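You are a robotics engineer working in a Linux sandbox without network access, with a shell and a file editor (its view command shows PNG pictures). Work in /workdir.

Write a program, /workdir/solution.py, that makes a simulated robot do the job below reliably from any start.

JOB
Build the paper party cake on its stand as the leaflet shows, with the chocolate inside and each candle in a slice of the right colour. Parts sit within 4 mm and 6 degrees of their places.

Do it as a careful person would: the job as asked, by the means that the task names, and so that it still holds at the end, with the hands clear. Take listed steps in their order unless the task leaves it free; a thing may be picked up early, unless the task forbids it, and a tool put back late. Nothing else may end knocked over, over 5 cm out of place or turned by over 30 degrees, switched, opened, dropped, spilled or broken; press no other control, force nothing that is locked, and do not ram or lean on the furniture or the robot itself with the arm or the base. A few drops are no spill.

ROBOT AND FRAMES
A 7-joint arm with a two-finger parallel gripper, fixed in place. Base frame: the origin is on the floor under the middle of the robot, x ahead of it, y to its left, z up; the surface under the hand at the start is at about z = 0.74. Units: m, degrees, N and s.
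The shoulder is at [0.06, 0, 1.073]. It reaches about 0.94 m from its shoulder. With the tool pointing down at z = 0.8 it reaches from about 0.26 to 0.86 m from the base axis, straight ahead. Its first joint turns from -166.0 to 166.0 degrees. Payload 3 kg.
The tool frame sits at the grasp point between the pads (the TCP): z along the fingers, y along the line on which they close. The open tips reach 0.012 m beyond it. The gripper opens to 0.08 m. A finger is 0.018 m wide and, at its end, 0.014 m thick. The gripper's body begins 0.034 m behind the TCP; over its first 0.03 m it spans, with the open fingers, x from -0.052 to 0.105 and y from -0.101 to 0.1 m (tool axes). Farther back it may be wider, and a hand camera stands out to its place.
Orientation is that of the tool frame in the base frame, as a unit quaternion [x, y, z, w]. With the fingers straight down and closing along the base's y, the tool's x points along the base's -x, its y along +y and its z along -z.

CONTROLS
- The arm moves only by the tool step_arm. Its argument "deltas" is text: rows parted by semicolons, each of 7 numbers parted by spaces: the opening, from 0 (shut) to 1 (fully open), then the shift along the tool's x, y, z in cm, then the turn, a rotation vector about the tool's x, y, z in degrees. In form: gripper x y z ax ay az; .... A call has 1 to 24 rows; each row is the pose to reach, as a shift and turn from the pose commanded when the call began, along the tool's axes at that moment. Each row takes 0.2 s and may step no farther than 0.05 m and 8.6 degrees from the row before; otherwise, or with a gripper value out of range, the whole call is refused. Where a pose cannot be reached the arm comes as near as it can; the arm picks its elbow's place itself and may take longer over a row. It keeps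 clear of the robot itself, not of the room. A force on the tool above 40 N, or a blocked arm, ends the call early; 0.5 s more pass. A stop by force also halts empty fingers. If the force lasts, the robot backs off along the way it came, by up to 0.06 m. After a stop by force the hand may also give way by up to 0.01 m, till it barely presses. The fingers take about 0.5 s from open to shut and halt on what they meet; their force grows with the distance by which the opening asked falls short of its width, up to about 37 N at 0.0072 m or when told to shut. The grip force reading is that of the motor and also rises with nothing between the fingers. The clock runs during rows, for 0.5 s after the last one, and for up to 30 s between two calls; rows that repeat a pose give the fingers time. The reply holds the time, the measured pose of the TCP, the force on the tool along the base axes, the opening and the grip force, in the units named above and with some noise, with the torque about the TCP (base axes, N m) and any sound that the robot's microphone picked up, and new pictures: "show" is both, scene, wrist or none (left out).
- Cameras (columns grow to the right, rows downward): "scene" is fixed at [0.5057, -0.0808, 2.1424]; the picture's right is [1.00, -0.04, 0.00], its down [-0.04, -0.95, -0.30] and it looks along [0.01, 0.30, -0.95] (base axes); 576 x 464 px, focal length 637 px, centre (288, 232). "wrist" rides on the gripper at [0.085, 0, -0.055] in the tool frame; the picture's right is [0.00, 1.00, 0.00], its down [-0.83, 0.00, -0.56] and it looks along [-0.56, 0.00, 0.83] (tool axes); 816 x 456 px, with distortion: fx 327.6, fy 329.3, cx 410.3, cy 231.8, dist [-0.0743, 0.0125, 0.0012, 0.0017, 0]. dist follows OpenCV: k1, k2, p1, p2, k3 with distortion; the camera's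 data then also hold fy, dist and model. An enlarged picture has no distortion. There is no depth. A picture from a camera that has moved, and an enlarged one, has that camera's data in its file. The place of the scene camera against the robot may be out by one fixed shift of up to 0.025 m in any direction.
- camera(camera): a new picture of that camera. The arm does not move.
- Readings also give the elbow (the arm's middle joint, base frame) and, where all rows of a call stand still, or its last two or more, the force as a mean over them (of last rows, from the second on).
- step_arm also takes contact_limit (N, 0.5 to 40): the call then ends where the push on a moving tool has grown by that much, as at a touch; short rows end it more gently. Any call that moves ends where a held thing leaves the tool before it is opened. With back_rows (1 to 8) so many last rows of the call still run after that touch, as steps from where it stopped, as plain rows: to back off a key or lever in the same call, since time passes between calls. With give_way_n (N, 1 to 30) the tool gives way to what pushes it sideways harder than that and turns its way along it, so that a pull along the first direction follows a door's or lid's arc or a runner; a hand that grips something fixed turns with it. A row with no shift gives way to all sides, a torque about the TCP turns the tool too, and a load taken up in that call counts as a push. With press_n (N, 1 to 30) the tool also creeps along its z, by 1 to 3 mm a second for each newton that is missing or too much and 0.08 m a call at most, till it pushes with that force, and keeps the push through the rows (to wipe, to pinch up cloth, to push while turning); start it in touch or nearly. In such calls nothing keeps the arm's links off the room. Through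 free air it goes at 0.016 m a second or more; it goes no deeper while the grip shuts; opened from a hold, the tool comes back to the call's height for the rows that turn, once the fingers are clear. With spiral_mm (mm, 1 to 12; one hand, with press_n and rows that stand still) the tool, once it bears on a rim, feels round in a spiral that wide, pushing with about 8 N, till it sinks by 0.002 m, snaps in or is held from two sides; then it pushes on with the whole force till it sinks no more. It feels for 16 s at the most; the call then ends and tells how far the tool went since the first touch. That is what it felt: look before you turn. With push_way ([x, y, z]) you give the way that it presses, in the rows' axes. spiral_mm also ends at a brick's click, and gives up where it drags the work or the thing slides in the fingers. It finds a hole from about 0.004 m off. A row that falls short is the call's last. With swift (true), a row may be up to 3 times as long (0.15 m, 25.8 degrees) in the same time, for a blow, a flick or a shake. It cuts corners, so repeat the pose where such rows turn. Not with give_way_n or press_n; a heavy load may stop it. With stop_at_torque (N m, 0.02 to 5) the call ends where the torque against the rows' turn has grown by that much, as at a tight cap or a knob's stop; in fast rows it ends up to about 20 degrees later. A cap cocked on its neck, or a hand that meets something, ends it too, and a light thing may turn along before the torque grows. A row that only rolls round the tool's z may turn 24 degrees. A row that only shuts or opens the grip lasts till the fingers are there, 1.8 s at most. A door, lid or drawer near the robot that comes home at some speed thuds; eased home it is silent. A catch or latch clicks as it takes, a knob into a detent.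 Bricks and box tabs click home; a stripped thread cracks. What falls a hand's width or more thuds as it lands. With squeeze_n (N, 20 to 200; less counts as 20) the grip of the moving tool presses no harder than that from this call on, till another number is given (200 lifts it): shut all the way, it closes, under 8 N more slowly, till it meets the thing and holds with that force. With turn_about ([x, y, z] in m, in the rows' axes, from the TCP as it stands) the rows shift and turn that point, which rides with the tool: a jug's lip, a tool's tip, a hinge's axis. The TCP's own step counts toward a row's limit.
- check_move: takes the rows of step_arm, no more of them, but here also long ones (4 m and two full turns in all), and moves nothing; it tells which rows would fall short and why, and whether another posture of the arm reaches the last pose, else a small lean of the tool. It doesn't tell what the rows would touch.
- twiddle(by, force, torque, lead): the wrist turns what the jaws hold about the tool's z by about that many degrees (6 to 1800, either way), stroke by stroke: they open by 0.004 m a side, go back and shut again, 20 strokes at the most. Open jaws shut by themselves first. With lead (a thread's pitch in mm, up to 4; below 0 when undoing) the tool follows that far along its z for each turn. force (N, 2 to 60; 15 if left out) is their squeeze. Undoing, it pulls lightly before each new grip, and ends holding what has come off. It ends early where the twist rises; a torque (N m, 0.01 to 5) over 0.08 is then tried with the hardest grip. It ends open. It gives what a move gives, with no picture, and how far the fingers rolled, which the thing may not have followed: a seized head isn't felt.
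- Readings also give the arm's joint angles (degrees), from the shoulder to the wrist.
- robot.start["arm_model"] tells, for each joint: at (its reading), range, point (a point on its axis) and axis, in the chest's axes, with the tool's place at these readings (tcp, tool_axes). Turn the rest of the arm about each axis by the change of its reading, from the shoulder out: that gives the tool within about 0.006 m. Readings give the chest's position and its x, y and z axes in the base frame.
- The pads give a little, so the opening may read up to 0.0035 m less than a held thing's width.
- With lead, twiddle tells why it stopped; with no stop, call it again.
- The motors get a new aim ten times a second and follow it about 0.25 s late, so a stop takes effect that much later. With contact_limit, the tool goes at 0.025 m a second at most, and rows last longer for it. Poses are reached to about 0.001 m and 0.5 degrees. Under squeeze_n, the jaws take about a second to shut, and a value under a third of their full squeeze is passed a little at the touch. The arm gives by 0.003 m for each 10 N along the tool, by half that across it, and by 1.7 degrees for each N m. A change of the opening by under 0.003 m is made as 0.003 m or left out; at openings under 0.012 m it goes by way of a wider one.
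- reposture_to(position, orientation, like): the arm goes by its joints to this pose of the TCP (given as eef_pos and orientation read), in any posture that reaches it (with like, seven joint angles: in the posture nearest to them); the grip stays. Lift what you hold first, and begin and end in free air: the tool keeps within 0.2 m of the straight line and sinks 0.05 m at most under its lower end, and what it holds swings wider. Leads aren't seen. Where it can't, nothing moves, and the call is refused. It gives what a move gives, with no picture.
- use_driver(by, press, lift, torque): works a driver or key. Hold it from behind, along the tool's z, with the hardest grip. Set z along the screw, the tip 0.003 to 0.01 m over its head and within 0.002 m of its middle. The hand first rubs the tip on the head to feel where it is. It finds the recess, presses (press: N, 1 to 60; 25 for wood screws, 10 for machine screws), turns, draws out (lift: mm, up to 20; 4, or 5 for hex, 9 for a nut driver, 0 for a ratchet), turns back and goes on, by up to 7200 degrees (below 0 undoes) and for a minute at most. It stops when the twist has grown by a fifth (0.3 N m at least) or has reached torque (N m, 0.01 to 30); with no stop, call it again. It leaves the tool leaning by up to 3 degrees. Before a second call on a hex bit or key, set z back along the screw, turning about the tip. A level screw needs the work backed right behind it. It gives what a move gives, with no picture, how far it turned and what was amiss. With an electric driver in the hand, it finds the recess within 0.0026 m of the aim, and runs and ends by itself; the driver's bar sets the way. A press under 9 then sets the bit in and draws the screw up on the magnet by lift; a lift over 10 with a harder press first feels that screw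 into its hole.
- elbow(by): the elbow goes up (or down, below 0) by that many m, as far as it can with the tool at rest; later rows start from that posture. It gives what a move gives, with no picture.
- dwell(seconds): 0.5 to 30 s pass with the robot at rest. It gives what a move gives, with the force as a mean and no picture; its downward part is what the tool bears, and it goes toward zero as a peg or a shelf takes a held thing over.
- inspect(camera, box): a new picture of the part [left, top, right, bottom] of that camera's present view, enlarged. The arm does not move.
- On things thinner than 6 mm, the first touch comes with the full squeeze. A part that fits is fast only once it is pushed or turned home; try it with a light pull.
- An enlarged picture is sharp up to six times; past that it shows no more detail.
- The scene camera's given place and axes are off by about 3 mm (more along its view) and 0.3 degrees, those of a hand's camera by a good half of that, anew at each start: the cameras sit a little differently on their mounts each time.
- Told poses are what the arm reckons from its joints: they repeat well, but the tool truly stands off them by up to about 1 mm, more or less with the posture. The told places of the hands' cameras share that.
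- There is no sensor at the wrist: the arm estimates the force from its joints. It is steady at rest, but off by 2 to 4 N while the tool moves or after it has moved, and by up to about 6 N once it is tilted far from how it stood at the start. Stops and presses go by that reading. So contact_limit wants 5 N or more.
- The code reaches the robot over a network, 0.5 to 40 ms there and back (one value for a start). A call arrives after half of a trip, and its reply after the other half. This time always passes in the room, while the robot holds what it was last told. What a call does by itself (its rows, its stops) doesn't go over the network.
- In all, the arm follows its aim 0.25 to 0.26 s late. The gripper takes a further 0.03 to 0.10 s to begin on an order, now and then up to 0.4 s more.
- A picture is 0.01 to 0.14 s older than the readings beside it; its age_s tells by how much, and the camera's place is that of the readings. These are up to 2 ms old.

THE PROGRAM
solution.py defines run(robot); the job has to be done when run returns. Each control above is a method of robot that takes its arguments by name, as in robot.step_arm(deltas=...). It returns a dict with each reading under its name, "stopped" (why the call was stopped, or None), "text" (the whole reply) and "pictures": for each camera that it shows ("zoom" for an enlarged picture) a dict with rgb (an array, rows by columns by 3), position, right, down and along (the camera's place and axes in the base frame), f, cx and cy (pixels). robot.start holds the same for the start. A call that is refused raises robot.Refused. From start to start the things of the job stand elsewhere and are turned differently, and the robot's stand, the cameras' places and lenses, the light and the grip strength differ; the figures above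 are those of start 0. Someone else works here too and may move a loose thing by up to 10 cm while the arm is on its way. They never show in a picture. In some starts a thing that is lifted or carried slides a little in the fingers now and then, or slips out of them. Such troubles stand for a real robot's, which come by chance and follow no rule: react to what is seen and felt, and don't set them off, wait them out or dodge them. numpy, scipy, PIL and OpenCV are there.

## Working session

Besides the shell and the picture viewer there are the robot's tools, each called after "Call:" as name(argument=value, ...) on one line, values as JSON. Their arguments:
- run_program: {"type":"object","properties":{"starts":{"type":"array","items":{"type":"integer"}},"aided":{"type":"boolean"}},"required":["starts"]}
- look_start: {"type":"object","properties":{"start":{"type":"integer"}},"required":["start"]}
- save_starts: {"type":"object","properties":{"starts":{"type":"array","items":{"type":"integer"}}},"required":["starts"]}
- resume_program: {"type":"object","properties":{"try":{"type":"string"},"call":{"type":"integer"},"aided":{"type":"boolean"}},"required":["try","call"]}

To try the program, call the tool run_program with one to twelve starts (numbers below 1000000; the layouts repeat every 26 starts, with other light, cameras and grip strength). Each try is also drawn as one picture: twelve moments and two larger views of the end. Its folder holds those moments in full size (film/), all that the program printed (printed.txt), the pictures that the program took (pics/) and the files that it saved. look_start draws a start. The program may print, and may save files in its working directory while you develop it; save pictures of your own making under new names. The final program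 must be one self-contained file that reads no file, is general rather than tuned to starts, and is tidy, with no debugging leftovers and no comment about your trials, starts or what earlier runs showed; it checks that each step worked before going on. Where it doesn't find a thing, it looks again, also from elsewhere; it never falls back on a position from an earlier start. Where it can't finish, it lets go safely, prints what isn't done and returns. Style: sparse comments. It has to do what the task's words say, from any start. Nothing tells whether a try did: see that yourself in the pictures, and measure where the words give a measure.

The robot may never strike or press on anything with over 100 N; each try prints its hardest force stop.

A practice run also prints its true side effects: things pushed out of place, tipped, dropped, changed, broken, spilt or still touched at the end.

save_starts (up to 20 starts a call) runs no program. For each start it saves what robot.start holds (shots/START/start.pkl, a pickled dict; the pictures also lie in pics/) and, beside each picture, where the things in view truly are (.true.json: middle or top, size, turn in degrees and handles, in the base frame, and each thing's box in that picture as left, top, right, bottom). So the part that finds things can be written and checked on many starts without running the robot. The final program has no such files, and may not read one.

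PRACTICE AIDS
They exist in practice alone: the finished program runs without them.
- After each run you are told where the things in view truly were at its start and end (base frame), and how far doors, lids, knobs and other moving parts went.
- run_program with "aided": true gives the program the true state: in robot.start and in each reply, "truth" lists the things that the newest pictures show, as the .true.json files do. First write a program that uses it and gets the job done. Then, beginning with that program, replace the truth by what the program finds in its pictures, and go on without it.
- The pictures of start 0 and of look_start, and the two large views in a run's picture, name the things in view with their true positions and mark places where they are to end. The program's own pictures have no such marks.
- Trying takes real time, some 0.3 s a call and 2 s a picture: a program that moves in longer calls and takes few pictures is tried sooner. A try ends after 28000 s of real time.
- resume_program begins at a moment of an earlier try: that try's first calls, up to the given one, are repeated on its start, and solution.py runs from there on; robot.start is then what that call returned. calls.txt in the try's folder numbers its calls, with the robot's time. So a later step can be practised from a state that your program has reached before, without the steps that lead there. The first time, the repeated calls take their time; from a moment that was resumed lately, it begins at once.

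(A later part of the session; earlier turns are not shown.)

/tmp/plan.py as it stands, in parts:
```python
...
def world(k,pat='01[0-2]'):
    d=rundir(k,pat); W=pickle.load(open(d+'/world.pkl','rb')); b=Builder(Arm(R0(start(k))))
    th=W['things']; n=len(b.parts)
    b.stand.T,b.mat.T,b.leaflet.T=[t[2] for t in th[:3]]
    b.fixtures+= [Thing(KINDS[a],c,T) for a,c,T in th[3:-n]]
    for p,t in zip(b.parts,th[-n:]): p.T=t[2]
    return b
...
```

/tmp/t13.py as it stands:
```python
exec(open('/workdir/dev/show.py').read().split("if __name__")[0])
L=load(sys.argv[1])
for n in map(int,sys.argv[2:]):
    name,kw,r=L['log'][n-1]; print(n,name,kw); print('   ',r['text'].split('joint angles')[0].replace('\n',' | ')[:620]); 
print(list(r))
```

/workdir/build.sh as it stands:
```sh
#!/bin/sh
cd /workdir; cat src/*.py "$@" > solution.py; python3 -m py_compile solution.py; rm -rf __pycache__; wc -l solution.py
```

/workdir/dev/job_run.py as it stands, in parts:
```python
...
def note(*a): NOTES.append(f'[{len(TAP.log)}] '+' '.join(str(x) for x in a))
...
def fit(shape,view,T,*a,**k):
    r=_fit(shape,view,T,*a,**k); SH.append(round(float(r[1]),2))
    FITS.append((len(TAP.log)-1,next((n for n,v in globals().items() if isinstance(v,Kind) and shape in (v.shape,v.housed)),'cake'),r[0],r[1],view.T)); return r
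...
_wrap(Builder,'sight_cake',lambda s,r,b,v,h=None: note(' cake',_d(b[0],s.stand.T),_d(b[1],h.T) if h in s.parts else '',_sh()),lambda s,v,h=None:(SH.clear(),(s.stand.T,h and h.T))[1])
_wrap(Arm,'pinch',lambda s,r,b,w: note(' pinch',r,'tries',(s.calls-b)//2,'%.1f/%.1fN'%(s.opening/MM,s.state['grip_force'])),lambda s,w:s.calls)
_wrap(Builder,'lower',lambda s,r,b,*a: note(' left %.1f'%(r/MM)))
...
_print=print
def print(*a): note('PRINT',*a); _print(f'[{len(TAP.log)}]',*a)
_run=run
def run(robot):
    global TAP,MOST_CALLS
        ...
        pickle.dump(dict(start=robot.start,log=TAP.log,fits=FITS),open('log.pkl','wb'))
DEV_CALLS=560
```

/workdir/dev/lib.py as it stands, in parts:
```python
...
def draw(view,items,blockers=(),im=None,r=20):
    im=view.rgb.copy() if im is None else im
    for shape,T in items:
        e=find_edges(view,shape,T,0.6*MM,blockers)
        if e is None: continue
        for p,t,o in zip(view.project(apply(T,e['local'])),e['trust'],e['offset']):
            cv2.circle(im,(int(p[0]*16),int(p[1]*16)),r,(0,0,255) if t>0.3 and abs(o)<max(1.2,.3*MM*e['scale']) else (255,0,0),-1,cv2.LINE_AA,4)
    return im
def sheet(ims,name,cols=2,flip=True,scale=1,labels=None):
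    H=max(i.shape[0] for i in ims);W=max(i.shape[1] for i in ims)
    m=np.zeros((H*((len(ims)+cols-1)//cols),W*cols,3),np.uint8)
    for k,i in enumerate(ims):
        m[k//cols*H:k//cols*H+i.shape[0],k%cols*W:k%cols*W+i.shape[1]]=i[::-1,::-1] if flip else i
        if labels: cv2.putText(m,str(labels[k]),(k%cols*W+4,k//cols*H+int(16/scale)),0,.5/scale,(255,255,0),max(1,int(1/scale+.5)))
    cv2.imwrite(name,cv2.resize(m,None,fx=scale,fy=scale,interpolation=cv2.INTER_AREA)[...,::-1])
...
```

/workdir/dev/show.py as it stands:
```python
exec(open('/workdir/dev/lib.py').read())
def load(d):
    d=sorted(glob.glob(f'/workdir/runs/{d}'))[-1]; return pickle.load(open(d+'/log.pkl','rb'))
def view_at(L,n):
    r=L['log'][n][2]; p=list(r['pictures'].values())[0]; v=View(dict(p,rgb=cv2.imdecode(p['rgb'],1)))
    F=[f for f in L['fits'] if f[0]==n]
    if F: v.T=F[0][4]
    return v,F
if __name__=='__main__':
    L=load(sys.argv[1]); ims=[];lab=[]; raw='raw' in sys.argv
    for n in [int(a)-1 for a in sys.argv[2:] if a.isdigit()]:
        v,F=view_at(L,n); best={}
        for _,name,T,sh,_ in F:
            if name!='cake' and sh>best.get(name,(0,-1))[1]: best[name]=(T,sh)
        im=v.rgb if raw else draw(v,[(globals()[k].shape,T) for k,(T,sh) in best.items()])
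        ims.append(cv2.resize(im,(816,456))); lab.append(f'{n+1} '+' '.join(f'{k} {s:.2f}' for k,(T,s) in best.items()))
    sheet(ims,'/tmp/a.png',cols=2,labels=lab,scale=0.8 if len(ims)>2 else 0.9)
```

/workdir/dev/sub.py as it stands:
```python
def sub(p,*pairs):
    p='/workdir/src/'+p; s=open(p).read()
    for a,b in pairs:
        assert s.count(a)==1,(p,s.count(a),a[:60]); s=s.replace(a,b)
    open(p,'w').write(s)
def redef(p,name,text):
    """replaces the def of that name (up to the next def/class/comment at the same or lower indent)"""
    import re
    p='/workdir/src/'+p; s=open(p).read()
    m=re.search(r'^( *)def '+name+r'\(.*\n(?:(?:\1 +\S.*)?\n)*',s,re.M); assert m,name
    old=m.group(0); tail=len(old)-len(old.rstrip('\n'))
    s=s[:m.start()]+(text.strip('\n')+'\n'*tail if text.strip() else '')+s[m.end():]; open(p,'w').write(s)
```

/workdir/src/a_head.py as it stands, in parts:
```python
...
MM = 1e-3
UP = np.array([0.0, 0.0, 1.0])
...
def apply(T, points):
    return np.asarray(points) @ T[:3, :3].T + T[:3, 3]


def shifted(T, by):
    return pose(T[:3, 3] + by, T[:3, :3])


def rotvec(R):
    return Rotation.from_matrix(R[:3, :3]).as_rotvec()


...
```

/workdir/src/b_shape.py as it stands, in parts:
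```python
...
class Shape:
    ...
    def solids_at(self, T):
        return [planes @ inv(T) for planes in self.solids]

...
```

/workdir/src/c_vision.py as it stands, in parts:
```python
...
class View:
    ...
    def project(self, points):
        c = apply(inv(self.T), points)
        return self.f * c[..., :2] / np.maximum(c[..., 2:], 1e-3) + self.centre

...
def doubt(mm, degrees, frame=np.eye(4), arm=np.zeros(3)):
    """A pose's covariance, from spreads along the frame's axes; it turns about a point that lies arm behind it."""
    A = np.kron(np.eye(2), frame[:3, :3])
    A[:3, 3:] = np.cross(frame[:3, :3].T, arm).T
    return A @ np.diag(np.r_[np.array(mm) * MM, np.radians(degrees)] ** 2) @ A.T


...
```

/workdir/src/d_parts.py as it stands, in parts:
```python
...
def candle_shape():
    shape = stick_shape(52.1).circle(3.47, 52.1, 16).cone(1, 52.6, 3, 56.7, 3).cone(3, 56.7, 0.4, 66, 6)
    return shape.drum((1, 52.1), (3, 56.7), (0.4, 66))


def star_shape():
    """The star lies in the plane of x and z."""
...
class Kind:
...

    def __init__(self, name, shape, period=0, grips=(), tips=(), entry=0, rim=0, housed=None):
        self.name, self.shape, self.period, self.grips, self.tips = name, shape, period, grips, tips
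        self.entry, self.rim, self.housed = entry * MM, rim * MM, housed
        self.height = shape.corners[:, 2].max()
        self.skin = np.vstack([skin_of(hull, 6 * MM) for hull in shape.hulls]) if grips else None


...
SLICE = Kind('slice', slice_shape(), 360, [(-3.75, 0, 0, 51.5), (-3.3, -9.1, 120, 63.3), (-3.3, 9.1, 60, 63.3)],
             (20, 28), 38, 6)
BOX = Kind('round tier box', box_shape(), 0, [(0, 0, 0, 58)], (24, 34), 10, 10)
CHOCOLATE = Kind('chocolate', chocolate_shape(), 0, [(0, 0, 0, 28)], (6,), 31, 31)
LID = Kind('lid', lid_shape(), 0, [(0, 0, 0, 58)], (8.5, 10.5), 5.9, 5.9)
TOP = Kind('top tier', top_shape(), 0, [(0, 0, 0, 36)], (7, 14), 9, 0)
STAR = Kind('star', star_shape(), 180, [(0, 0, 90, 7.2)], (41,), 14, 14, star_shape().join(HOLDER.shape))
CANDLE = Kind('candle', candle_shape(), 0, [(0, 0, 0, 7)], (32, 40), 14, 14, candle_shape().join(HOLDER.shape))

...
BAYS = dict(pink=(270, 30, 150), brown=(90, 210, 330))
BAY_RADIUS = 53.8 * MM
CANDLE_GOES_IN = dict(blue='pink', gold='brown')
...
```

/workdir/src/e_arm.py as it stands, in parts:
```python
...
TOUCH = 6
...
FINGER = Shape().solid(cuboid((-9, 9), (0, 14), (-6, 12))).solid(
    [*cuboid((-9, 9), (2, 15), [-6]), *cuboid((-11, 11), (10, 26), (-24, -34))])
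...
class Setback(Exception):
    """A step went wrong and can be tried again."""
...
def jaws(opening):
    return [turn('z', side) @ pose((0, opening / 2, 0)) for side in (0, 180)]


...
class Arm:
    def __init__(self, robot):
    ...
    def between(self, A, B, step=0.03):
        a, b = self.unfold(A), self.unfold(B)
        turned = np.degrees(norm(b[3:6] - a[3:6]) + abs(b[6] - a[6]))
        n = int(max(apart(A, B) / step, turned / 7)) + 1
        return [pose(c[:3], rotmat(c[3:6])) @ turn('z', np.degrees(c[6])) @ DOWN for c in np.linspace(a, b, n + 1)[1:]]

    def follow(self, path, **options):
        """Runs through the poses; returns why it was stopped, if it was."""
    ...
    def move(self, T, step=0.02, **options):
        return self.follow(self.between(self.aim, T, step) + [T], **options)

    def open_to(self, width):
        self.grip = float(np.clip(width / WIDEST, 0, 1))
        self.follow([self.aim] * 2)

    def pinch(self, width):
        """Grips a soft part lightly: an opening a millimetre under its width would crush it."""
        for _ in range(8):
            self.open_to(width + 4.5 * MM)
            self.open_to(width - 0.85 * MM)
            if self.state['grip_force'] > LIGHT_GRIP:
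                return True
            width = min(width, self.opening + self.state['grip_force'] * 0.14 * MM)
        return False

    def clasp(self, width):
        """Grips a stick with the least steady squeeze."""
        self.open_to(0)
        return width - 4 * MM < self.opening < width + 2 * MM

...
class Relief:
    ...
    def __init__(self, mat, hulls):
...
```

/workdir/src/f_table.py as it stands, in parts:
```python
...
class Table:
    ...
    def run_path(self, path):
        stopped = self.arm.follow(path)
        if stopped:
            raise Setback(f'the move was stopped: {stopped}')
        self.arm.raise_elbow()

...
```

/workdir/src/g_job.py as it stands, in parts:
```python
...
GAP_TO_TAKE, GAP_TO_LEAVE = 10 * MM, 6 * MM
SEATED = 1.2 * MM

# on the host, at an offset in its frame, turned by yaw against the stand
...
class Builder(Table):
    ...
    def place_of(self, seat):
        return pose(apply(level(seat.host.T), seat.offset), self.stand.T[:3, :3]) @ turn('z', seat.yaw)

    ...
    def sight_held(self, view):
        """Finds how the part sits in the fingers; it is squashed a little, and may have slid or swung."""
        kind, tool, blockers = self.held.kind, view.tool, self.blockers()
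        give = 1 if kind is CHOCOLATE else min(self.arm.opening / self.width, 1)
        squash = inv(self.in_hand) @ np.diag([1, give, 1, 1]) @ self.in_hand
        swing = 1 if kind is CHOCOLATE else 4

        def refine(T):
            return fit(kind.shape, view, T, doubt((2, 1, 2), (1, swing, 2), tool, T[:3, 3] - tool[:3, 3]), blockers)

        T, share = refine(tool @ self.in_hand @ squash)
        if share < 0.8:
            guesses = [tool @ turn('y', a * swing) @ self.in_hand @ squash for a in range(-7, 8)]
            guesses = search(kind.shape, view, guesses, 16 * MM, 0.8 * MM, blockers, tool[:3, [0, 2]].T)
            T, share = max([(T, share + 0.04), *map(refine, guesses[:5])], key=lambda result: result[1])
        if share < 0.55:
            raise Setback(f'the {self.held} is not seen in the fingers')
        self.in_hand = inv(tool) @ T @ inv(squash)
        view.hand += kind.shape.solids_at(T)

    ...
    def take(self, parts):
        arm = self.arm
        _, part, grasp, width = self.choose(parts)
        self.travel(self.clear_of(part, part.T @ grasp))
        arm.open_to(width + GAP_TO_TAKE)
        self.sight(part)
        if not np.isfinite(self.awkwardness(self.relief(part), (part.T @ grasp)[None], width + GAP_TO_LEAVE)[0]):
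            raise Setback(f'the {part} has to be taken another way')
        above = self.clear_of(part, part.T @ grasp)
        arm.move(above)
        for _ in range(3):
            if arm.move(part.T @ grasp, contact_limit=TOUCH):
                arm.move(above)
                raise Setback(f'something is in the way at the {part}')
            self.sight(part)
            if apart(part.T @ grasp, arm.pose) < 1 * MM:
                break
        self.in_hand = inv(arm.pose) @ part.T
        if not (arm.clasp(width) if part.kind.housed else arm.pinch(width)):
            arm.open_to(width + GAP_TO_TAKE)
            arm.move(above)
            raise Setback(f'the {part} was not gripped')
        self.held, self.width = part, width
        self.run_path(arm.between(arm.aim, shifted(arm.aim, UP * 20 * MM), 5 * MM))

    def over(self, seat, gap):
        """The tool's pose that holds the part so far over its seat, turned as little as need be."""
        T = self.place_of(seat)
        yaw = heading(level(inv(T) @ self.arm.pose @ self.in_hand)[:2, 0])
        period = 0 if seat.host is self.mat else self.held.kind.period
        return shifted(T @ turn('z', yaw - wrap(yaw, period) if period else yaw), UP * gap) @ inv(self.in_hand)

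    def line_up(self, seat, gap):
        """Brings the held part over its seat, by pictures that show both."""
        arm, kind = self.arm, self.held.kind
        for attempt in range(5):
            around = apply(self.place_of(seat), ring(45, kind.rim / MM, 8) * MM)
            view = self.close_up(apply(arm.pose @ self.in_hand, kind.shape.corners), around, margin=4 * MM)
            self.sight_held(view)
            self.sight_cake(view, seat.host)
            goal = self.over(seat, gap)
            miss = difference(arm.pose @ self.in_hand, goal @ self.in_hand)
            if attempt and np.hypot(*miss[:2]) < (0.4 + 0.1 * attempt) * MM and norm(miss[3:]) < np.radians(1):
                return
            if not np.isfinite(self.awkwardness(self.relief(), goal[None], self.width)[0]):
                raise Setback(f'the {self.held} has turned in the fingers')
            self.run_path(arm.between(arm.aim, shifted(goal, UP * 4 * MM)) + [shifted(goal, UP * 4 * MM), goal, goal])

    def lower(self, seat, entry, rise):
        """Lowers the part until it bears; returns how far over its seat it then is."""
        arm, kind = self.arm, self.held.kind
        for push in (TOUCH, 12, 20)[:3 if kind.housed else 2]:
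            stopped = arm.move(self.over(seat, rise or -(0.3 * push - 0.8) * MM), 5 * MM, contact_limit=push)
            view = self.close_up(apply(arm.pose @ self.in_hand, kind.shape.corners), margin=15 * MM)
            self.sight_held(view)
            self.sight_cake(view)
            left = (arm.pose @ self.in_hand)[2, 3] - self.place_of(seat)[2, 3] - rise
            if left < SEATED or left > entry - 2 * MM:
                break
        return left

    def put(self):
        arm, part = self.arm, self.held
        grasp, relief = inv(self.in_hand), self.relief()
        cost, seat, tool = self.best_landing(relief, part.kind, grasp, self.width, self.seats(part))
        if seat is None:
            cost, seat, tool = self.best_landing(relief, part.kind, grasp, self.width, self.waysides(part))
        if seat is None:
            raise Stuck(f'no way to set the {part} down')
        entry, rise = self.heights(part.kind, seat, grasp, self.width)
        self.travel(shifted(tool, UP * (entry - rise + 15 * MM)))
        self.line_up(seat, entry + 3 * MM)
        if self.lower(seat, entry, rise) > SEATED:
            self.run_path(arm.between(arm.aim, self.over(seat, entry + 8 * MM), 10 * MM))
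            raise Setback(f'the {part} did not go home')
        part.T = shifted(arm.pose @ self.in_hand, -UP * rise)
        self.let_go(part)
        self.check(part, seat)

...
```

Call:
run_program(starts=[3])

```text
start 3: the program ran to its end; ended at 541 s after 424 calls; force stops 0; side effects: pc candle0 is still touched; picture: runs/016_start3/film.png
truly, at the start (base frame, m): cake slice box middle [0.416, 0.586, 0.768], turned -45.0 degrees; paper candle middle [0.622, 0.375, 0.782], turned -45.0 degrees; cake slice box middle [0.26, 0.448, 0.768], turned 152.0 degrees; paper candle middle [0.654, 0.343, 0.782], turned -45.0 degrees; cake slice box middle [0.216, 0.739, 0.766], turned -29.0 degrees; paper candle middle [0.615, 0.304, 0.782], turned -45.0 degrees; cake slice box middle [0.322, 0.332, 0.768], turned 41.0 degrees; paper candle middle [0.686, 0.311, 0.782], turned -45.0 degrees; cake slice box middle [0.188, 0.541, 0.768], turned -147.0 degrees; paper candle middle [0.583, 0.336, 0.782], turned -45.0 degrees; cake slice box middle [0.255, 0.623, 0.768], turned -153.0 degrees; paper candle middle [0.647, 0.272, 0.782], turned -45.0 degrees; round tier box middle [0.673, 0.43, 0.767], turned 61.0 degrees; foil-wrapped chocolate middle [0.742, 0.255, 0.758], turned -45.0 degrees; round tier lid middle [0.578, 0.098, 0.761], turned -61.0 degrees; small top tier middle [0.596, 0.21, 0.761], turned -51.0 degrees
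truly, at the end (base frame, m): cake slice box middle [0.469, 0.487, 0.804], turned -165.0 degrees; paper candle middle [0.543, 0.43, 0.854], turned -105.0 degrees; cake slice box middle [0.433, 0.452, 0.804], turned -105.0 degrees; paper candle middle [0.654, 0.343, 0.782], turned -45.0 degrees; cake slice box middle [0.531, 0.423, 0.803], turned 75.0 degrees; paper candle middle [0.615, 0.304, 0.782], turned -45.0 degrees; cake slice box middle [0.494, 0.39, 0.804], turned 14.0 degrees; paper candle middle [0.686, 0.311, 0.782], turned -45.0 degrees; cake slice box middle [0.445, 0.403, 0.804], turned -45.0 degrees; paper candle middle [0.534, 0.42, 0.841], turned 153.0 degrees; cake slice box middle [0.518, 0.474, 0.804], turned 135.0 degrees; paper candle middle [0.647, 0.272, 0.782], turned -45.0 degrees; round tier box middle [0.483, 0.438, 0.835], turned 147.0 degrees; round tier lid middle [0.483, 0.439, 0.863], turned 11.0 degrees; small top tier middle [0.482, 0.439, 0.878], turned 7.0 degrees; star topper middle [0.483, 0.439, 0.909], turned -50.0 degrees
[190] Trying again: the teal round tier box did not go home.
[225] Trying again: the gold chocolate was not gripped.
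[322] Trying again: the move was stopped: fell short.
[323] Trying again: the move was stopped: fell short.
[326] Trying again: the move was stopped: fell short.
[340] Trying again: the blue candle did not go home.
[354] Trying again: the blue candle did not go home.
[369] Trying again: the blue candle did not go home.
[382] Trying again: the blue candle is not where it was put.
[424] Trying again: the move was stopped: fell short.
[424] Stopped: the move was stopped: fell short.
[424] Not done: the blue candle is not in its place.
[424] Not done: the blue candle is not in its place.
[424] Not done: the blue candle is not in its place.
[424] Not done: the yellow candle is not in its place.
[424] Not done: the yellow candle is not in its place.
[424] Not done: the yellow candle is not in its place.
calls 424 cpu 31 clock 541.1
```

```bash
cd /workdir && N=runs/016_start3/notes.txt; grep "pinch\|SITS\|left" $N | cut -c1-90 | awk '{printf "%s |", $0} /SITS/{print ""}' | sed 's/  */ /g' | cut -c1-200; echo; sed -n '/CHOOSE teal/,/SITS/p' $N | grep -v cake | cut -c1-100; sed -n '/CHOOSE gold star/,/^\[340\]/p' $N | cut -c1-110
```

```text
[53] pinch True tries 2 50.4/7.4N |[63] left 0.1 |[66] SITS pink slice True [-0.1 -0. -0. ] tilt 0.0 yaw -0.0 [0.9, 0.9] |
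[74] pinch True tries 1 50.3/7.6N |[82] left 0.1 |[85] SITS pink slice True [ 0.3 -0.3 0.1] tilt 0.0 yaw 0.3 [0.94, 0.94] |
[94] pinch True tries 1 50.3/8.1N |[102] left 0.3 |[105] SITS pink slice True [0.2 0.6 0.1] tilt 0.0 yaw -0.3 [0.89, 0.9] |
[115] pinch True tries 1 50.4/7.9N |[122] left 0.2 |[125] SITS brown slice True [ 0.8 -0.3 0.1] tilt 0.0 yaw 0.3 [0.9, 0.9] |
[134] pinch True tries 1 50.4/7.9N |[143] left 0.3 |[146] SITS brown slice True [-0.3 -0. 0.1] tilt 0.0 yaw 0.1 [0.93, 0.93] |
[154] pinch True tries 1 50.3/7.5N |[162] left 0.7 |[165] SITS brown slice True [ 0.4 -0.3 0.1] tilt 0.1 yaw 0.3 [0.91, 0.92] |
[179] step None stop: stopped in row 2: the held thing left the tool; the commanded pose i |[179] pinch True tries 4 55.9/36.9N |[189] left 8.3 |[198] left 0.5 |[201] SITS teal round tier box True [-0
[223] pinch False tries 8 27.9/0.0N |[235] step None stop: stopped in row 2: the held thing left the tool; the commanded pose i |[235] pinch True tries 2 26.0/37.9N |[242] left -0.6 |[246] SITS gold c
[258] pinch True tries 3 56.4/7.0N |[266] left 0.7 |[269] SITS white lid True [-0.4 0.6 -0.2] tilt 0.0 yaw 75.0 [0.87, 0.88] |
[279] pinch True tries 2 35.1/9.6N |[288] left 0.6 |[291] SITS pink top tier True [-0.4 0.2 -0. ] tilt 0.0 yaw 60.0 [0.93, 0.94] |
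[307] left -0.1 |[310] SITS gold star True [ 0.6 0. -0. ] tilt 0.0 yaw -0.1 [0.9, 0.91] |
[339] left 20.9 |[353] left 19.6 |[368] left 6.6 |[379] left 0.7 |

[165] CHOOSE teal round tier box cost 1.7 pitch -10 w 58 tip 24.0 r 0.79
[168]  sight [-2.  -1.6  1.5] [-0.3 -0.1  0.1] [0.96]
[170] step 6 stop: None F [ 1.   1.  -0.7] z 0.7814 open 68.4 
[171]  sight [0.1 0.  0.2] [-0.1  0.2 -0. ] [0.77]
[179] step None stop: stopped in row 2: the held thing left the tool; the commanded pose is now the 
[179]  pinch True tries 4 55.9/36.9N
[183]  held [ 1.2  0.6 -0.6] [-0.3  0.5  0.1] [0.76, '..', 0.76] open 55.9/36.8
[185]  held [0. 0. 0.] [-0.  -0.  -0.1] [0.76, '..', 0.76] open 55.9/36.1
[187]  held [0. 0. 0.] [-0. -0. -0.] [0.77, '..', 0.77] open 55.9/36.4
[188] step 6 stop: in row 3: F [ 1.7 -1.3 -0.9] z 0.8575 open 55.9 
[189]  held [-0.1 -0.   0. ] [-0.  -0.  -0.1] [0.78, '..', 0.78] open 55.9/36.5
[189]  left 8.3
[190] PRINT Trying again: the teal round tier box did not go home.
[192]  held [ 0.  0. -0.] [ 0.  0. -0.] [0.76, '..', 0.76] open 55.9/36.3
[194]  held [-0. -0.  0.] [ 0. -0. -0.] [0.77, '..', 0.77] open 55.9/35.9
[196]  held [ 0.  0. -0.] [-0.   0.1 -0. ] [0.76, '..', 0.76] open 55.9/36.5
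[197] step 6 stop: in row 4: F [ 0.1 -1.2  0. ] z 0.8496 open 55.9 
[198]  held [ 0.3  0.1 -0.2] [-0.1  0.4 -0.1] [0.75, '..', 0.75] open 55.9/36.3
[198]  left 0.5
[201]  SITS teal round tier box True [-0.7 -0.2 -0. ] tilt 0.0 yaw 179.8 [0.96, 0.96]
[291] CHOOSE gold star cost 0.4 pitch 0 w 7 tip 41.0 r 0.73
[294]  sight [ 0.6 -0.1  0.2] [ 0.2  0.4 -0.1] [0.92]
[296] step 6 stop: None F [0.4 0.3 1.6] z 0.8029 open 17.0 
[297]  sight [ 0. -0.  0.] [ 0.2  0.1 -0. ] [0.91]
[301]  held [-0.6 -0.5 -0.9] [ 0.4 -1.1 -0.2] [0.93] open 7.2/30.1
[301]  cake [0.1 0.3 0.4] [ 0.   0.  -0.2] [0.  0.4 0.3] [-0.  -0.  -0.2] [0.87, 0.91]
[303]  held [ 0.2 -0.  -0.3] [ 0.  -0.1 -0. ] [0.94] open 7.2/30.4
[303]  cake [-0.2 -0.3 -0.1] [0. 0. 0.] [-0.3 -0.2 -0.2] [-0. -0.  0.] [0.87, 0.9]
[305]  held [-0.1  0.  -0.1] [-0. -0.  0.] [0.93] open 7.2/30.0
[305]  cake [ 0.3  0.4 -0.1] [0. 0. 0.] [ 0.3  0.3 -0. ] [-0. -0.  0.] [0.87, 0.89]
[306] step 6 stop: in row 5: F [ 1.3 -1.7  2.3] z 0.9285 open 7.2 
[307]  held [-0.3  0.   0.3] [-0.   0.  -0.1] [0.93] open 7.2/29.3
[307]  cake [-0.  -0.2  0. ] [0.  0.  0.1]  [0.65]
[307]  left -0.1
[310]  cake [-0.  -0.   0.3] [0. 0. 0.]  [0.73]
[310]  SITS gold star True [ 0.6  0.  -0. ] tilt 0.0 yaw -0.1 [0.9, 0.91]
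[310] CHOOSE blue candle cost 3.0 pitch 10 w 7 tip 40.0 r 0.67
[313]  sight [0.4 0.2 0. ] [ 0.1  0.1 -0. ] [0.95]
[315] step 6 stop: None F [-2.1 -0.3  1.5] z 0.8022 open 17.2 
[316]  sight [ 0.2 -0.1 -0.1] [0.1 0.  0. ] [0.92]
[321]  held [  8.8   0.1 -11.3] [-0.2 -6.5 -0.3] [0.49, '..', 0.7] open 6.0/21.4
[321]  cake [-0.9  0.  -0.2] [ 0.   0.  -0.4] [-0.8 -0.3 -0.5] [-0.   0.  -0.3] [0.71, 0.96]
[322] PRINT Trying again: the move was stopped: fell short.
[323] PRINT Trying again: the move was stopped: fell short.
[325]  held [ 2.1 -0.5 -0.1] [0.7 2.6 0.6] [0.67, '..', 0.7] open 6.0/21.8
[325]  cake [ 1.   0.5 -0.2] [0.  0.  0.3] [ 0.6  1.2 -0.3] [-0.   0.1  0.5] [0.63, 0.83]
[326] PRINT Trying again: the move was stopped: fell short.
[328]  held [ 0.2 -0.4  0.2] [0.2 0.3 0.1] [0.69, '..', 0.69] open 6.0/21.9
[328]  cake [ 0.  -0.3 -0.1] [ 0.   0.  -0.2] [ 0.4 -0.5 -0.8] [-0.   0.  -0.2] [0.65, 0.9]
[330]  held [-2.4  0.2  0.6] [-0.1  4.2 -0.1] [0.63, '..', 0.74] open 6.3/23.5
[330]  cake [-0.   0.2  0.2] [ 0.  0. -0.] [ 0.  -0.  -0.5] [-0.1 -0.1 -0. ] [0.6, 0.93]
[332]  held [-1.9 -0.2 -0.1] [ 0.3 -1.9  0.1] [0.74, '..', 0.74] open 6.3/23.0
[332]  cake [ 0.2 -0.1 -0.1] [0.  0.  0.1] [ 0.1 -0.2 -0.4] [-0. -0.  0.] [0.67, 0.98]
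[334]  held [-1.7 -0.1 -0.3] [ 0.1 -1.9  0.1] [0.75, '..', 0.76] open 6.3/22.3
[334]  cake [-0.2 -0.4  0. ] [ 0.  0. -0.] [-0.2 -0.4 -0.1] [-0. -0.  0.] [0.67, 0.98]
[336]  held [-1.1  0.  -0.1] [-0.1 -1.2 -0.1] [0.8] open 6.3/22.9
[336]  cake [-0.  -0.2  0.1] [0. 0. 0.] [-0.  -0.3 -0. ] [-0.  0.  0.] [0.65, 0.98]
[338] step 6 stop: in row 2: F [-1.7  0.3  5.4] z 0.8696 open 6.2 
[339]  held [-2.   0.4 -0.5] [-0.5 -2.5 -0.5] [0.84] open 6.2/22.4
[339]  cake [0. 0. 0.] [0. 0. 0.]  [0.34]
[339]  left 20.9
[340] PRINT Trying again: the blue candle did not go home.
```

```bash
cd /workdir && python3 /tmp/t13.py 016_start3 322 | cut -c1-700 | tail -3 | head -2; python3 dev/show.py 016_start3 316 321 336 189
```

```text
322 step_arm {'deltas': '0.0000 -1.4157 0.0529 1.9935 0.3129 6.5234 -0.0270;0.0000 -1.4157 0.0529 1.9935 0.3129 6.5234 -0.0270;0.0000 -1.4865 0.0531 2.3872 0.3129 6.5234 -0.0270;0.0000 -1.4865 0.0531 2.3872 0.3129 6.5234 -0.0270', 'squeeze_n': 20}
    clock: 401.5 | eef_pos: [0.5455, 0.4319, 0.8736] | orientation: [-0.26, 0.955, -0.04, -0.139] | force: [0.2, -1.3, 14.5] | wrist_torque: [-0.11, -0.45, 0.03] | opening: 0.006 | grip_force: 21.4 | 
```

View /tmp/a.png

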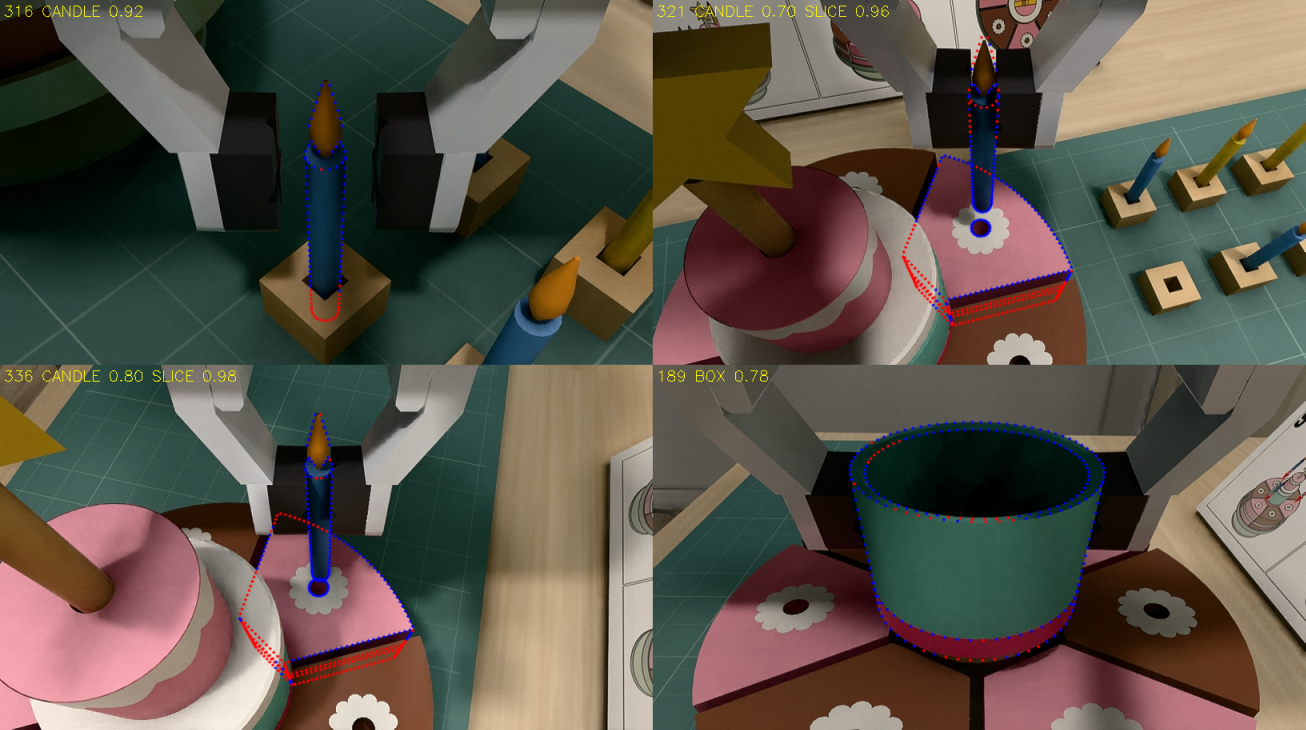

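```bash
cd /workdir && cat > /tmp/t18.py <<'E'
exec(open('/workdir/dev/show.py').read().split("if __name__")[0])
L=load('016_start3')
class R0: start=L['start']
arm=Arm(R0); W=pickle.load(open('/workdir/runs/016_start3/world.pkl','rb')); M=arm.mount@W['fix']; ims=[]
v0,F0=view_at(L,315); H=inv(v0.T@inv(M))@F0[0][2]; print(H[:3,3]/MM)
g=lambda im:(255*(im/255.)**0.5).astype(np.uint8)
for n in (321,328,336,345,350):
    try: v,F=view_at(L,n-1)
    except Exception: continue
    tool=v.T@inv(M)
    v.hand=[planes-(0,0,0,1.2*MM) for jaw in jaws(0.006) for planes in FINGER.solids_at(tool@jaw)]
    for hand in (v.hand,[]):
        v.hand=hand; T=tool@H
        T,s=fit(CANDLE.shape,v,T,doubt((2,1,2),(1,4,2),tool,T[:3,3]-tool[:3,3])); D=inv(tool)@T@inv(H)
        print(n,round(s,2),D[:3,3]/MM,np.degrees(rotvec(D)),'foot',(inv(tool)@T)[:3,3]/MM)
    if n in(321,336):
        for im in (v.rgb,draw(v,[(CANDLE.shape,T)],r=10)):
            p=v.project(apply(T,CANDLE.shape.corners)); c=(p.min(0)+p.max(0))/2; s=np.ptp(p,axis=0)[1]*1.15/700
            ims.append(cv2.warpAffine(g(im),np.array([[s,0,c[0]-s*160],[0,s,c[1]-s*350]]),(320,700),flags=cv2.INTER_CUBIC|cv2.WARP_INVERSE_MAP))
sheet(ims,'/tmp/a.png',cols=4)
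E
python3 /tmp/t18.py
```

```text
[-9.184  0.284 52.297]
321 0.95 [ 0.044 -0.214  0.037] [-0.226 -0.598 -0.183] foot [-9.683  0.307 52.234]
321 0.88 [-0.561 -0.233  0.464] [-0.248 -0.342 -0.192] foot [-10.055   0.308  52.703]
328 0.96 [ 0.231 -0.124 -1.058] [0.713 2.646 0.403] foot [-6.528 -0.549 51.605]
328 0.84 [-0.481 -0.136 -0.594] [0.701 2.995 0.395] foot [-6.92  -0.548 52.11 ]
336 0.56 [-0.649 -0.957 -0.783] [-0.501  3.32  -0.063] foot [-6.788 -0.205 51.953]
336 0.55 [-1.482 -0.259 -0.059] [0.475 3.515 0.303] foot [-7.443 -0.451 52.703]
350 0.5 [-0.928 -0.554 -0.727] [-0.581 -1.982 -0.581] foot [-11.909   0.361  51.215]
350 0.57 [-1.561 -0.348 -0.219] [-0.181 -1.854 -0.201] foot [-12.43    0.137  51.752]
```

View /tmp/a.png

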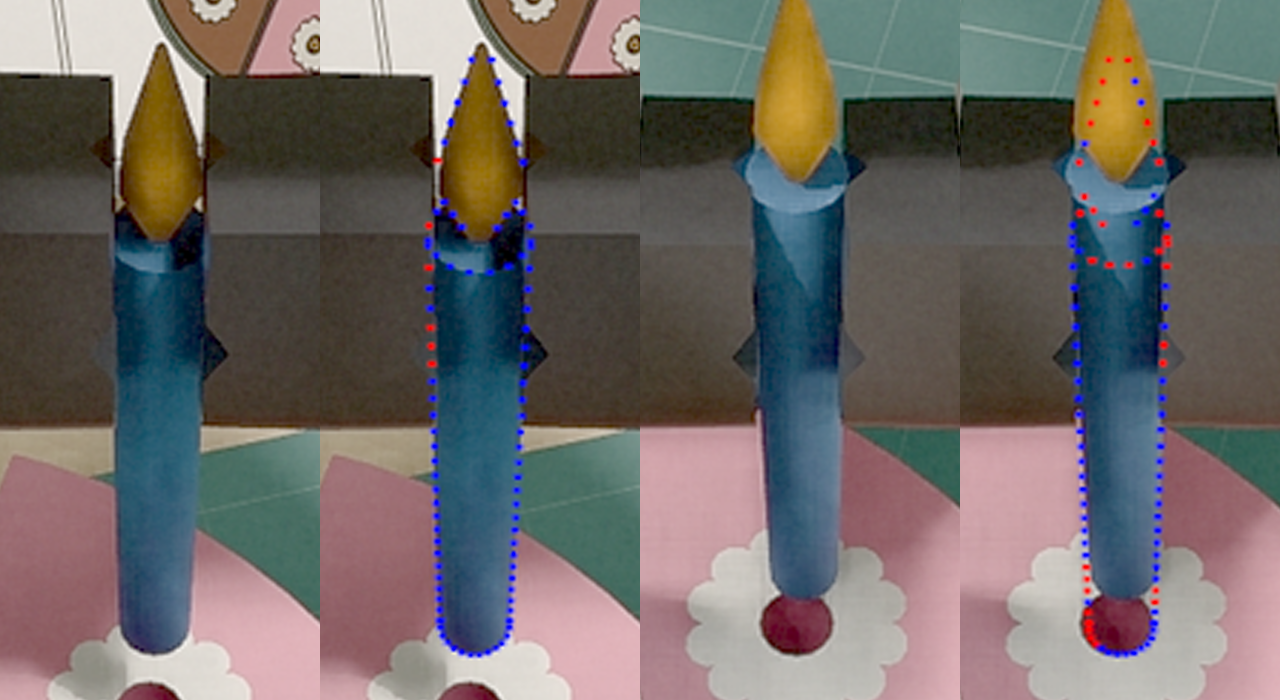

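```bash
cd /workdir && python3 - <<'E'
exec(open('dev/sub.py').read())
sub('d_parts.py',("entry=0, rim=0, housed=None):","entry=0, rim=0, give=0, housed=None):"),
("self.entry, self.rim, self.housed = entry * MM, rim * MM, housed","self.entry, self.rim, self.give, self.housed = entry * MM, rim * MM, give * MM, housed"),
("    \"\"\"\n\n    def __init__(self, name","    give: how far it is squashed by each newton of grip; housed: its shape with the holder in which it stands\n    \"\"\"\n\n    def __init__(self, name"),
("(20, 28), 38, 6)","(20, 28), 38, 6, 0.135)"),("(24, 34), 10, 10)","(24, 34), 10, 10, 0.03)"),("5.9, 5.9)","5.9, 5.9, 0.1)"),("(7, 14), 9, 0)","(7, 14), 9, 0, 0.045)"),
("14, 14, star_shape()","14, 14, 0, star_shape()"),("14, 14, candle_shape()","14, 14, 0, candle_shape()"),("53.8 * MM","54.3 * MM"))
sub('e_arm.py',('"""Grips a stick with the least steady squeeze."""','"""Grips a firm part with the least steady squeeze."""'),
("def pinch(self, width):","def pinch(self, width, give):"),("self.state['grip_force'] * 0.14 * MM","self.state['grip_force'] * give"),("for _ in range(8):\n            self.open_to(width + 4.5","for _ in range(6):\n            self.open_to(width + 4.5"))
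sub('g_job.py',("(arm.clasp(width) if part.kind.housed else arm.pinch(width))","(arm.pinch(width, part.kind.give) if part.kind.give > SOFT else arm.clasp(width))"),
("SEATED = 1.2 * MM\n","SEATED = 1.3 * MM\nSOFT = 0.08 * MM\n"),
("        give = 1 if kind is CHOCOLATE else min(self.arm.opening / self.width, 1)\n","        give = 1 - kind.give * self.arm.state['grip_force'] / self.width\n"),
("            self.run_path(arm.between(arm.aim, shifted(goal, UP * 4 * MM)) + [shifted(goal, UP * 4 * MM), goal, goal])\n",
"""            above = shifted(goal, UP * 4 * MM)
            if arm.follow(arm.between(arm.aim, above) + [above, goal, goal], contact_limit=TOUCH + 2):
                raise Setback(f'the {self.held} met something over its seat')
"""),
("        for push in (TOUCH, 12, 20)[:3 if kind.housed else 2]:\n            stopped = arm.move(self.over(seat, rise or -(0.3 * push - 0.8) * MM), 5 * MM, contact_limit=push)",
 "        for push in (TOUCH, 10):\n            arm.move(self.over(seat, rise or -(0.3 * push - 0.8) * MM), 5 * MM, contact_limit=push)"),
("            left = (arm.pose @ self.in_hand)[2, 3] - self.place_of(seat)[2, 3] - rise\n            if left < SEATED or left > entry - 2 * MM:\n                break\n        return left\n",
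 "            miss = (arm.pose @ self.in_hand - self.place_of(seat))[:3, 3] - UP * rise\n            if miss[2] < SEATED or norm(miss[:2]) > 1 * MM:\n                break\n        return miss[2]\n"),
("def lower(self, seat, entry, rise)","def lower(self, seat, rise)"),("self.lower(seat, entry, rise)","self.lower(seat, rise)"))
s=open('dev/job_run.py').read()
s=s.replace("lambda s,r,b,w: note(' pinch'","lambda s,r,b,*w: note(' pinch'").replace("lambda s,w:s.calls","lambda s,*w:s.calls").replace("DEV_CALLS=560","DEV_CALLS=620")
s=s.replace("def print(*a): note('PRINT',*a); _print(f'[{len(TAP.log)}]',*a)","def print(*a):\n    note('PRINT',*a)\n    if not a[0].startswith('Not done'): _print(f'[{len(TAP.log)}]',*a)")
open('dev/job_run.py','w').write(s)
E
./build.sh dev/job_run.py
```

```text
1380 solution.py
```

Call:
run_program(starts=[3,9,7,1])

```text
start 3: the program ran to its end; ended at 576 s after 460 calls; force stops 0; side effects: none; picture: runs/017_start3/film.png
truly, at the start (base frame, m): cake slice box middle [0.416, 0.586, 0.768], turned -45.0 degrees; paper candle middle [0.622, 0.375, 0.782], turned -45.0 degrees; cake slice box middle [0.26, 0.448, 0.768], turned 152.0 degrees; paper candle middle [0.654, 0.343, 0.782], turned -45.0 degrees; cake slice box middle [0.216, 0.739, 0.766], turned -29.0 degrees; paper candle middle [0.615, 0.304, 0.782], turned -45.0 degrees; cake slice box middle [0.322, 0.332, 0.768], turned 41.0 degrees; paper candle middle [0.686, 0.311, 0.782], turned -45.0 degrees; cake slice box middle [0.188, 0.541, 0.768], turned -147.0 degrees; paper candle middle [0.583, 0.336, 0.782], turned -45.0 degrees; cake slice box middle [0.255, 0.623, 0.768], turned -153.0 degrees; paper candle middle [0.647, 0.272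, 0.782], turned -45.0 degrees; round tier box middle [0.673, 0.43, 0.767], turned 61.0 degrees; foil-wrapped chocolate middle [0.742, 0.255, 0.758], turned -45.0 degrees; round tier lid middle [0.578, 0.098, 0.761], turned -61.0 degrees; small top tier middle [0.596, 0.21, 0.761], turned -51.0 degrees
truly, at the end (base frame, m): cake slice box middle [0.468, 0.488, 0.804], turned -165.0 degrees; paper candle middle [0.442, 0.4, 0.842], turned -124.0 degrees; cake slice box middle [0.431, 0.453, 0.804], turned -105.0 degrees; paper candle middle [0.427, 0.454, 0.842], turned -15.0 degrees; cake slice box middle [0.53, 0.425, 0.804], turned 75.0 degrees; paper candle middle [0.467, 0.492, 0.842], turned 0.0 degrees; cake slice box middle [0.494, 0.389, 0.804], turned 15.0 degrees; paper candle middle [0.496, 0.386, 0.842], turned -30.0 degrees; cake slice box middle [0.445, 0.403, 0.804], turned -45.0 degrees; paper candle middle [0.533, 0.424, 0.842], turned 168.0 degrees; cake slice box middle [0.517, 0.475, 0.804], turned 135.0 degrees; round tier box middle [0.478, 0.44, 0.835], turned 134.0 degrees; round tier lid middle [0.479, 0.44, 0.863], turned 13.0 degrees; small top tier middle [0.479, 0.439, 0.878], turned 9.0 degrees; star topper middle [0.481, 0.44, 0.91], turned -47.0 degrees; cake stand middle [0.481, 0.438, 0.77], turned -45.0 degrees
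[317] Trying again: the blue candle did not go home.
[410] Trying again: the yellow candle did not go home.
[423] Trying again: the yellow candle is not seen in the fingers.
[434] Trying again: the yellow candle did not go home.
[443] Trying again: the yellow candle did not go home.
calls 460 cpu 35 clock 576.2

start 9: the program ran to its end; ended at 677 s after 555 calls; force stops 0; side effects: none; picture: runs/017_start9/film.png
truly, at the start (base frame, m): cake slice box middle [0.479, 0.63, 0.764], turned 132.0 degrees; paper candle middle [0.622, 0.375, 0.782], turned -45.0 degrees; cake slice box middle [0.273, 0.381, 0.768], turned -126.0 degrees; paper candle middle [0.654, 0.343, 0.782], turned -45.0 degrees; cake slice box middle [0.168, 0.652, 0.768], turned 64.0 degrees; paper candle middle [0.615, 0.304, 0.782], turned -45.0 degrees; cake slice box middle [0.365, 0.307, 0.768], turned 31.0 degrees; paper candle middle [0.686, 0.311, 0.782], turned -45.0 degrees; cake slice box middle [0.189, 0.481, 0.768], turned 24.0 degrees; paper candle middle [0.583, 0.336, 0.782], turned -45.0 degrees; cake slice box middle [0.397, 0.684, 0.768], turned -21.0 degrees; paper candle middle [0.647, 0.272, 0.782], turned -45.0 degrees; round tier box middle [0.484, 0.238, 0.771], turned -126.0 degrees; foil-wrapped chocolate middle [0.742, 0.255, 0.758], turned -45.0 degrees; round tier lid middle [0.617, 0.192, 0.761], turned 76.0 degrees; small top tier middle [0.75, 0.192, 0.761], turned -133.0 degrees
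truly, at the end (base frame, m): cake slice box middle [0.467, 0.488, 0.804], turned -165.0 degrees; paper candle middle [0.444, 0.401, 0.842], turned 13.0 degrees; cake slice box middle [0.517, 0.475, 0.804], turned 135.0 degrees; paper candle middle [0.428, 0.453, 0.842], turned -29.0 degrees; cake slice box middle [0.53, 0.426, 0.804], turned 75.0 degrees; paper candle middle [0.466, 0.492, 0.842], turned 0.0 degrees; cake slice box middle [0.495, 0.389, 0.804], turned 15.0 degrees; paper candle middle [0.496, 0.385, 0.842], turned -29.0 degrees; cake slice box middle [0.446, 0.404, 0.804], turned -45.0 degrees; paper candle middle [0.533, 0.425, 0.842], turned 169.0 degrees; cake slice box middle [0.432, 0.452, 0.804], turned -105.0 degrees; paper candle middle [0.52, 0.478, 0.842], turned 65.0 degrees; round tier box middle [0.481, 0.44, 0.835], turned -46.0 degrees; round tier lid middle [0.482, 0.44, 0.863], turned 124.0 degrees; small top tier middle [0.482, 0.44, 0.878], turned -56.0 degrees; star topper middle [0.482, 0.44, 0.909], turned -42.0 degrees
[91] Trying again: the pink slice was not gripped.
[274] Trying again: the white lid was not gripped.
[294] Trying again: the white lid was not gripped.
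[419] Trying again: the blue candle did not go home.
[432] Trying again: the blue candle did not go home.
[507] Trying again: the yellow candle did not go home.
[523] Trying again: the yellow candle did not go home.
[537] Trying again: the yellow candle did not go home.
calls 555 cpu 37 clock 677.3

start 7: the program ran to its end; ended at 283 s after 208 calls; force stops 0; side effects: pc slice3 broken; picture: runs/017_start7/film.png
truly, at the start (base frame, m): cake slice box middle [0.487, 0.445, 0.768], turned -45.0 degrees; paper candle middle [0.693, 0.233, 0.782], turned -45.0 degrees; cake slice box middle [0.268, 0.437, 0.768], turned 84.0 degrees; paper candle middle [0.725, 0.202, 0.782], turned -45.0 degrees; cake slice box middle [0.333, 0.524, 0.768], turned 175.0 degrees; paper candle middle [0.686, 0.163, 0.782], turned -45.0 degrees; cake slice box middle [0.427, 0.384, 0.768], turned -45.0 degrees; paper candle middle [0.757, 0.17, 0.782], turned -45.0 degrees; cake slice box middle [0.238, 0.34, 0.768], turned 135.0 degrees; paper candle middle [0.654, 0.194, 0.782], turned -45.0 degrees; cake slice box middle [0.524, 0.589, 0.759], turned -11.0 degrees; paper candle middle [0.718, 0.131, 0.782], turned -45.0 degrees; round tier box middle [0.384, 0.248, 0.771], turned 56.0 degrees; foil-wrapped chocolate middle [0.826, 0.119, 0.758], turned -164.0 degrees; round tier lid middle [0.733, -0.006, 0.761], turned -129.0 degrees; small top tier middle [0.645, -0.059, 0.761], turned -78.0 degrees
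truly, at the end (base frame, m): cake slice box middle [0.539, 0.347, 0.804], turned -165.0 degrees; paper candle middle [0.693, 0.233, 0.782], turned -45.0 degrees; cake slice box middle [0.565, 0.248, 0.804], turned 15.0 degrees; paper candle middle [0.725, 0.202, 0.782], turned -45.0 degrees; cake slice box middle [0.601, 0.284, 0.804], turned 74.0 degrees; paper candle middle [0.686, 0.163, 0.782], turned -45.0 degrees; cake slice box middle [0.427, 0.385, 0.768], turned -45.0 degrees; paper candle middle [0.757, 0.17, 0.782], turned -45.0 degrees; cake slice box middle [0.516, 0.262, 0.804], turned -45.0 degrees; paper candle middle [0.654, 0.194, 0.782], turned -45.0 degrees; cake slice box middle [0.588, 0.333, 0.804], turned 135.0 degrees; paper candle middle [0.718, 0.131, 0.782], turned -45.0 degrees; round tier box middle [0.384, 0.248, 0.771], turned 56.0 degrees; foil-wrapped chocolate middle [0.826, 0.119, 0.758], turned -164.0 degrees; round tier lid middle [0.733, -0.006, 0.761], turned -129.0 degrees; small top tier middle [0.645, -0.059, 0.761], turned -78.0 degrees
[169] Trying again: the brown slice was not gripped.
[172] Trying again: the brown slice is not where it was.
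[178] Trying again: the brown slice is not where it was.
[184] Trying again: the brown slice is not where it was.
[190] Trying again: the brown slice is not where it was.
[196] Trying again: the brown slice is not where it was.
[202] Trying again: the brown slice is not where it was.
[208] Trying again: the brown slice is not where it was.
[208] Stopped: the brown slice is not where it was.
calls 208 cpu 17 clock 283.1

start 1: the program ran to its end; ended at 378 s after 291 calls; force stops 0; side effects: pc candle2 is still touched; picture: runs/017_start1/film.png
truly, at the start (base frame, m): cake slice box middle [0.487, 0.515, 0.768], turned -45.0 degrees; paper candle middle [0.693, 0.304, 0.782], turned -45.0 degrees; cake slice box middle [0.217, 0.447, 0.768], turned -168.0 degrees; paper candle middle [0.725, 0.272, 0.782], turned -45.0 degrees; cake slice box middle [0.27, 0.552, 0.768], turned 69.0 degrees; paper candle middle [0.686, 0.233, 0.782], turned -45.0 degrees; cake slice box middle [0.427, 0.455, 0.768], turned -45.0 degrees; paper candle middle [0.757, 0.24, 0.782], turned -45.0 degrees; cake slice box middle [0.317, 0.378, 0.768], turned -139.0 degrees; paper candle middle [0.654, 0.265, 0.782], turned -45.0 degrees; cake slice box middle [0.484, 0.67, 0.759], turned -170.0 degrees; paper candle middle [0.718, 0.202, 0.782], turned -45.0 degrees; round tier box middle [0.344, 0.305, 0.771], turned 43.0 degrees; foil-wrapped chocolate middle [0.783, 0.214, 0.758], turned 76.0 degrees; round tier lid middle [0.701, 0.095, 0.761], turned 3.0 degrees; small top tier middle [0.619, 0.062, 0.761], turned 14.0 degrees
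truly, at the end (base frame, m): cake slice box middle [0.538, 0.418, 0.804], turned -165.0 degrees; paper candle middle [0.693, 0.304, 0.782], turned -45.0 degrees; cake slice box middle [0.588, 0.404, 0.804], turned 135.0 degrees; paper candle middle [0.725, 0.272, 0.782], turned -45.0 degrees; cake slice box middle [0.601, 0.355, 0.804], turned 74.0 degrees; paper candle middle [0.538, 0.421, 0.861], turned 0.0 degrees; cake slice box middle [0.503, 0.381, 0.804], turned -105.0 degrees; paper candle middle [0.757, 0.24, 0.782], turned -45.0 degrees; cake slice box middle [0.516, 0.331, 0.804], turned -45.0 degrees; paper candle middle [0.654, 0.265, 0.782], turned -45.0 degrees; cake slice box middle [0.565, 0.319, 0.804], turned 15.0 degrees; paper candle middle [0.718, 0.202, 0.782], turned -45.0 degrees; round tier box middle [0.551, 0.368, 0.835], turned 57.0 degrees; round tier lid middle [0.551, 0.368, 0.863], turned 18.0 degrees; small top tier middle [0.551, 0.368, 0.878], turned 59.0 degrees; star topper middle [0.551, 0.368, 0.909], turned -45.0 degrees
[291] Trying again: the blue candle has turned in the fingers.
[291] Stopped: no way to set the blue candle down.
calls 291 cpu 22 clock 378.1
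```

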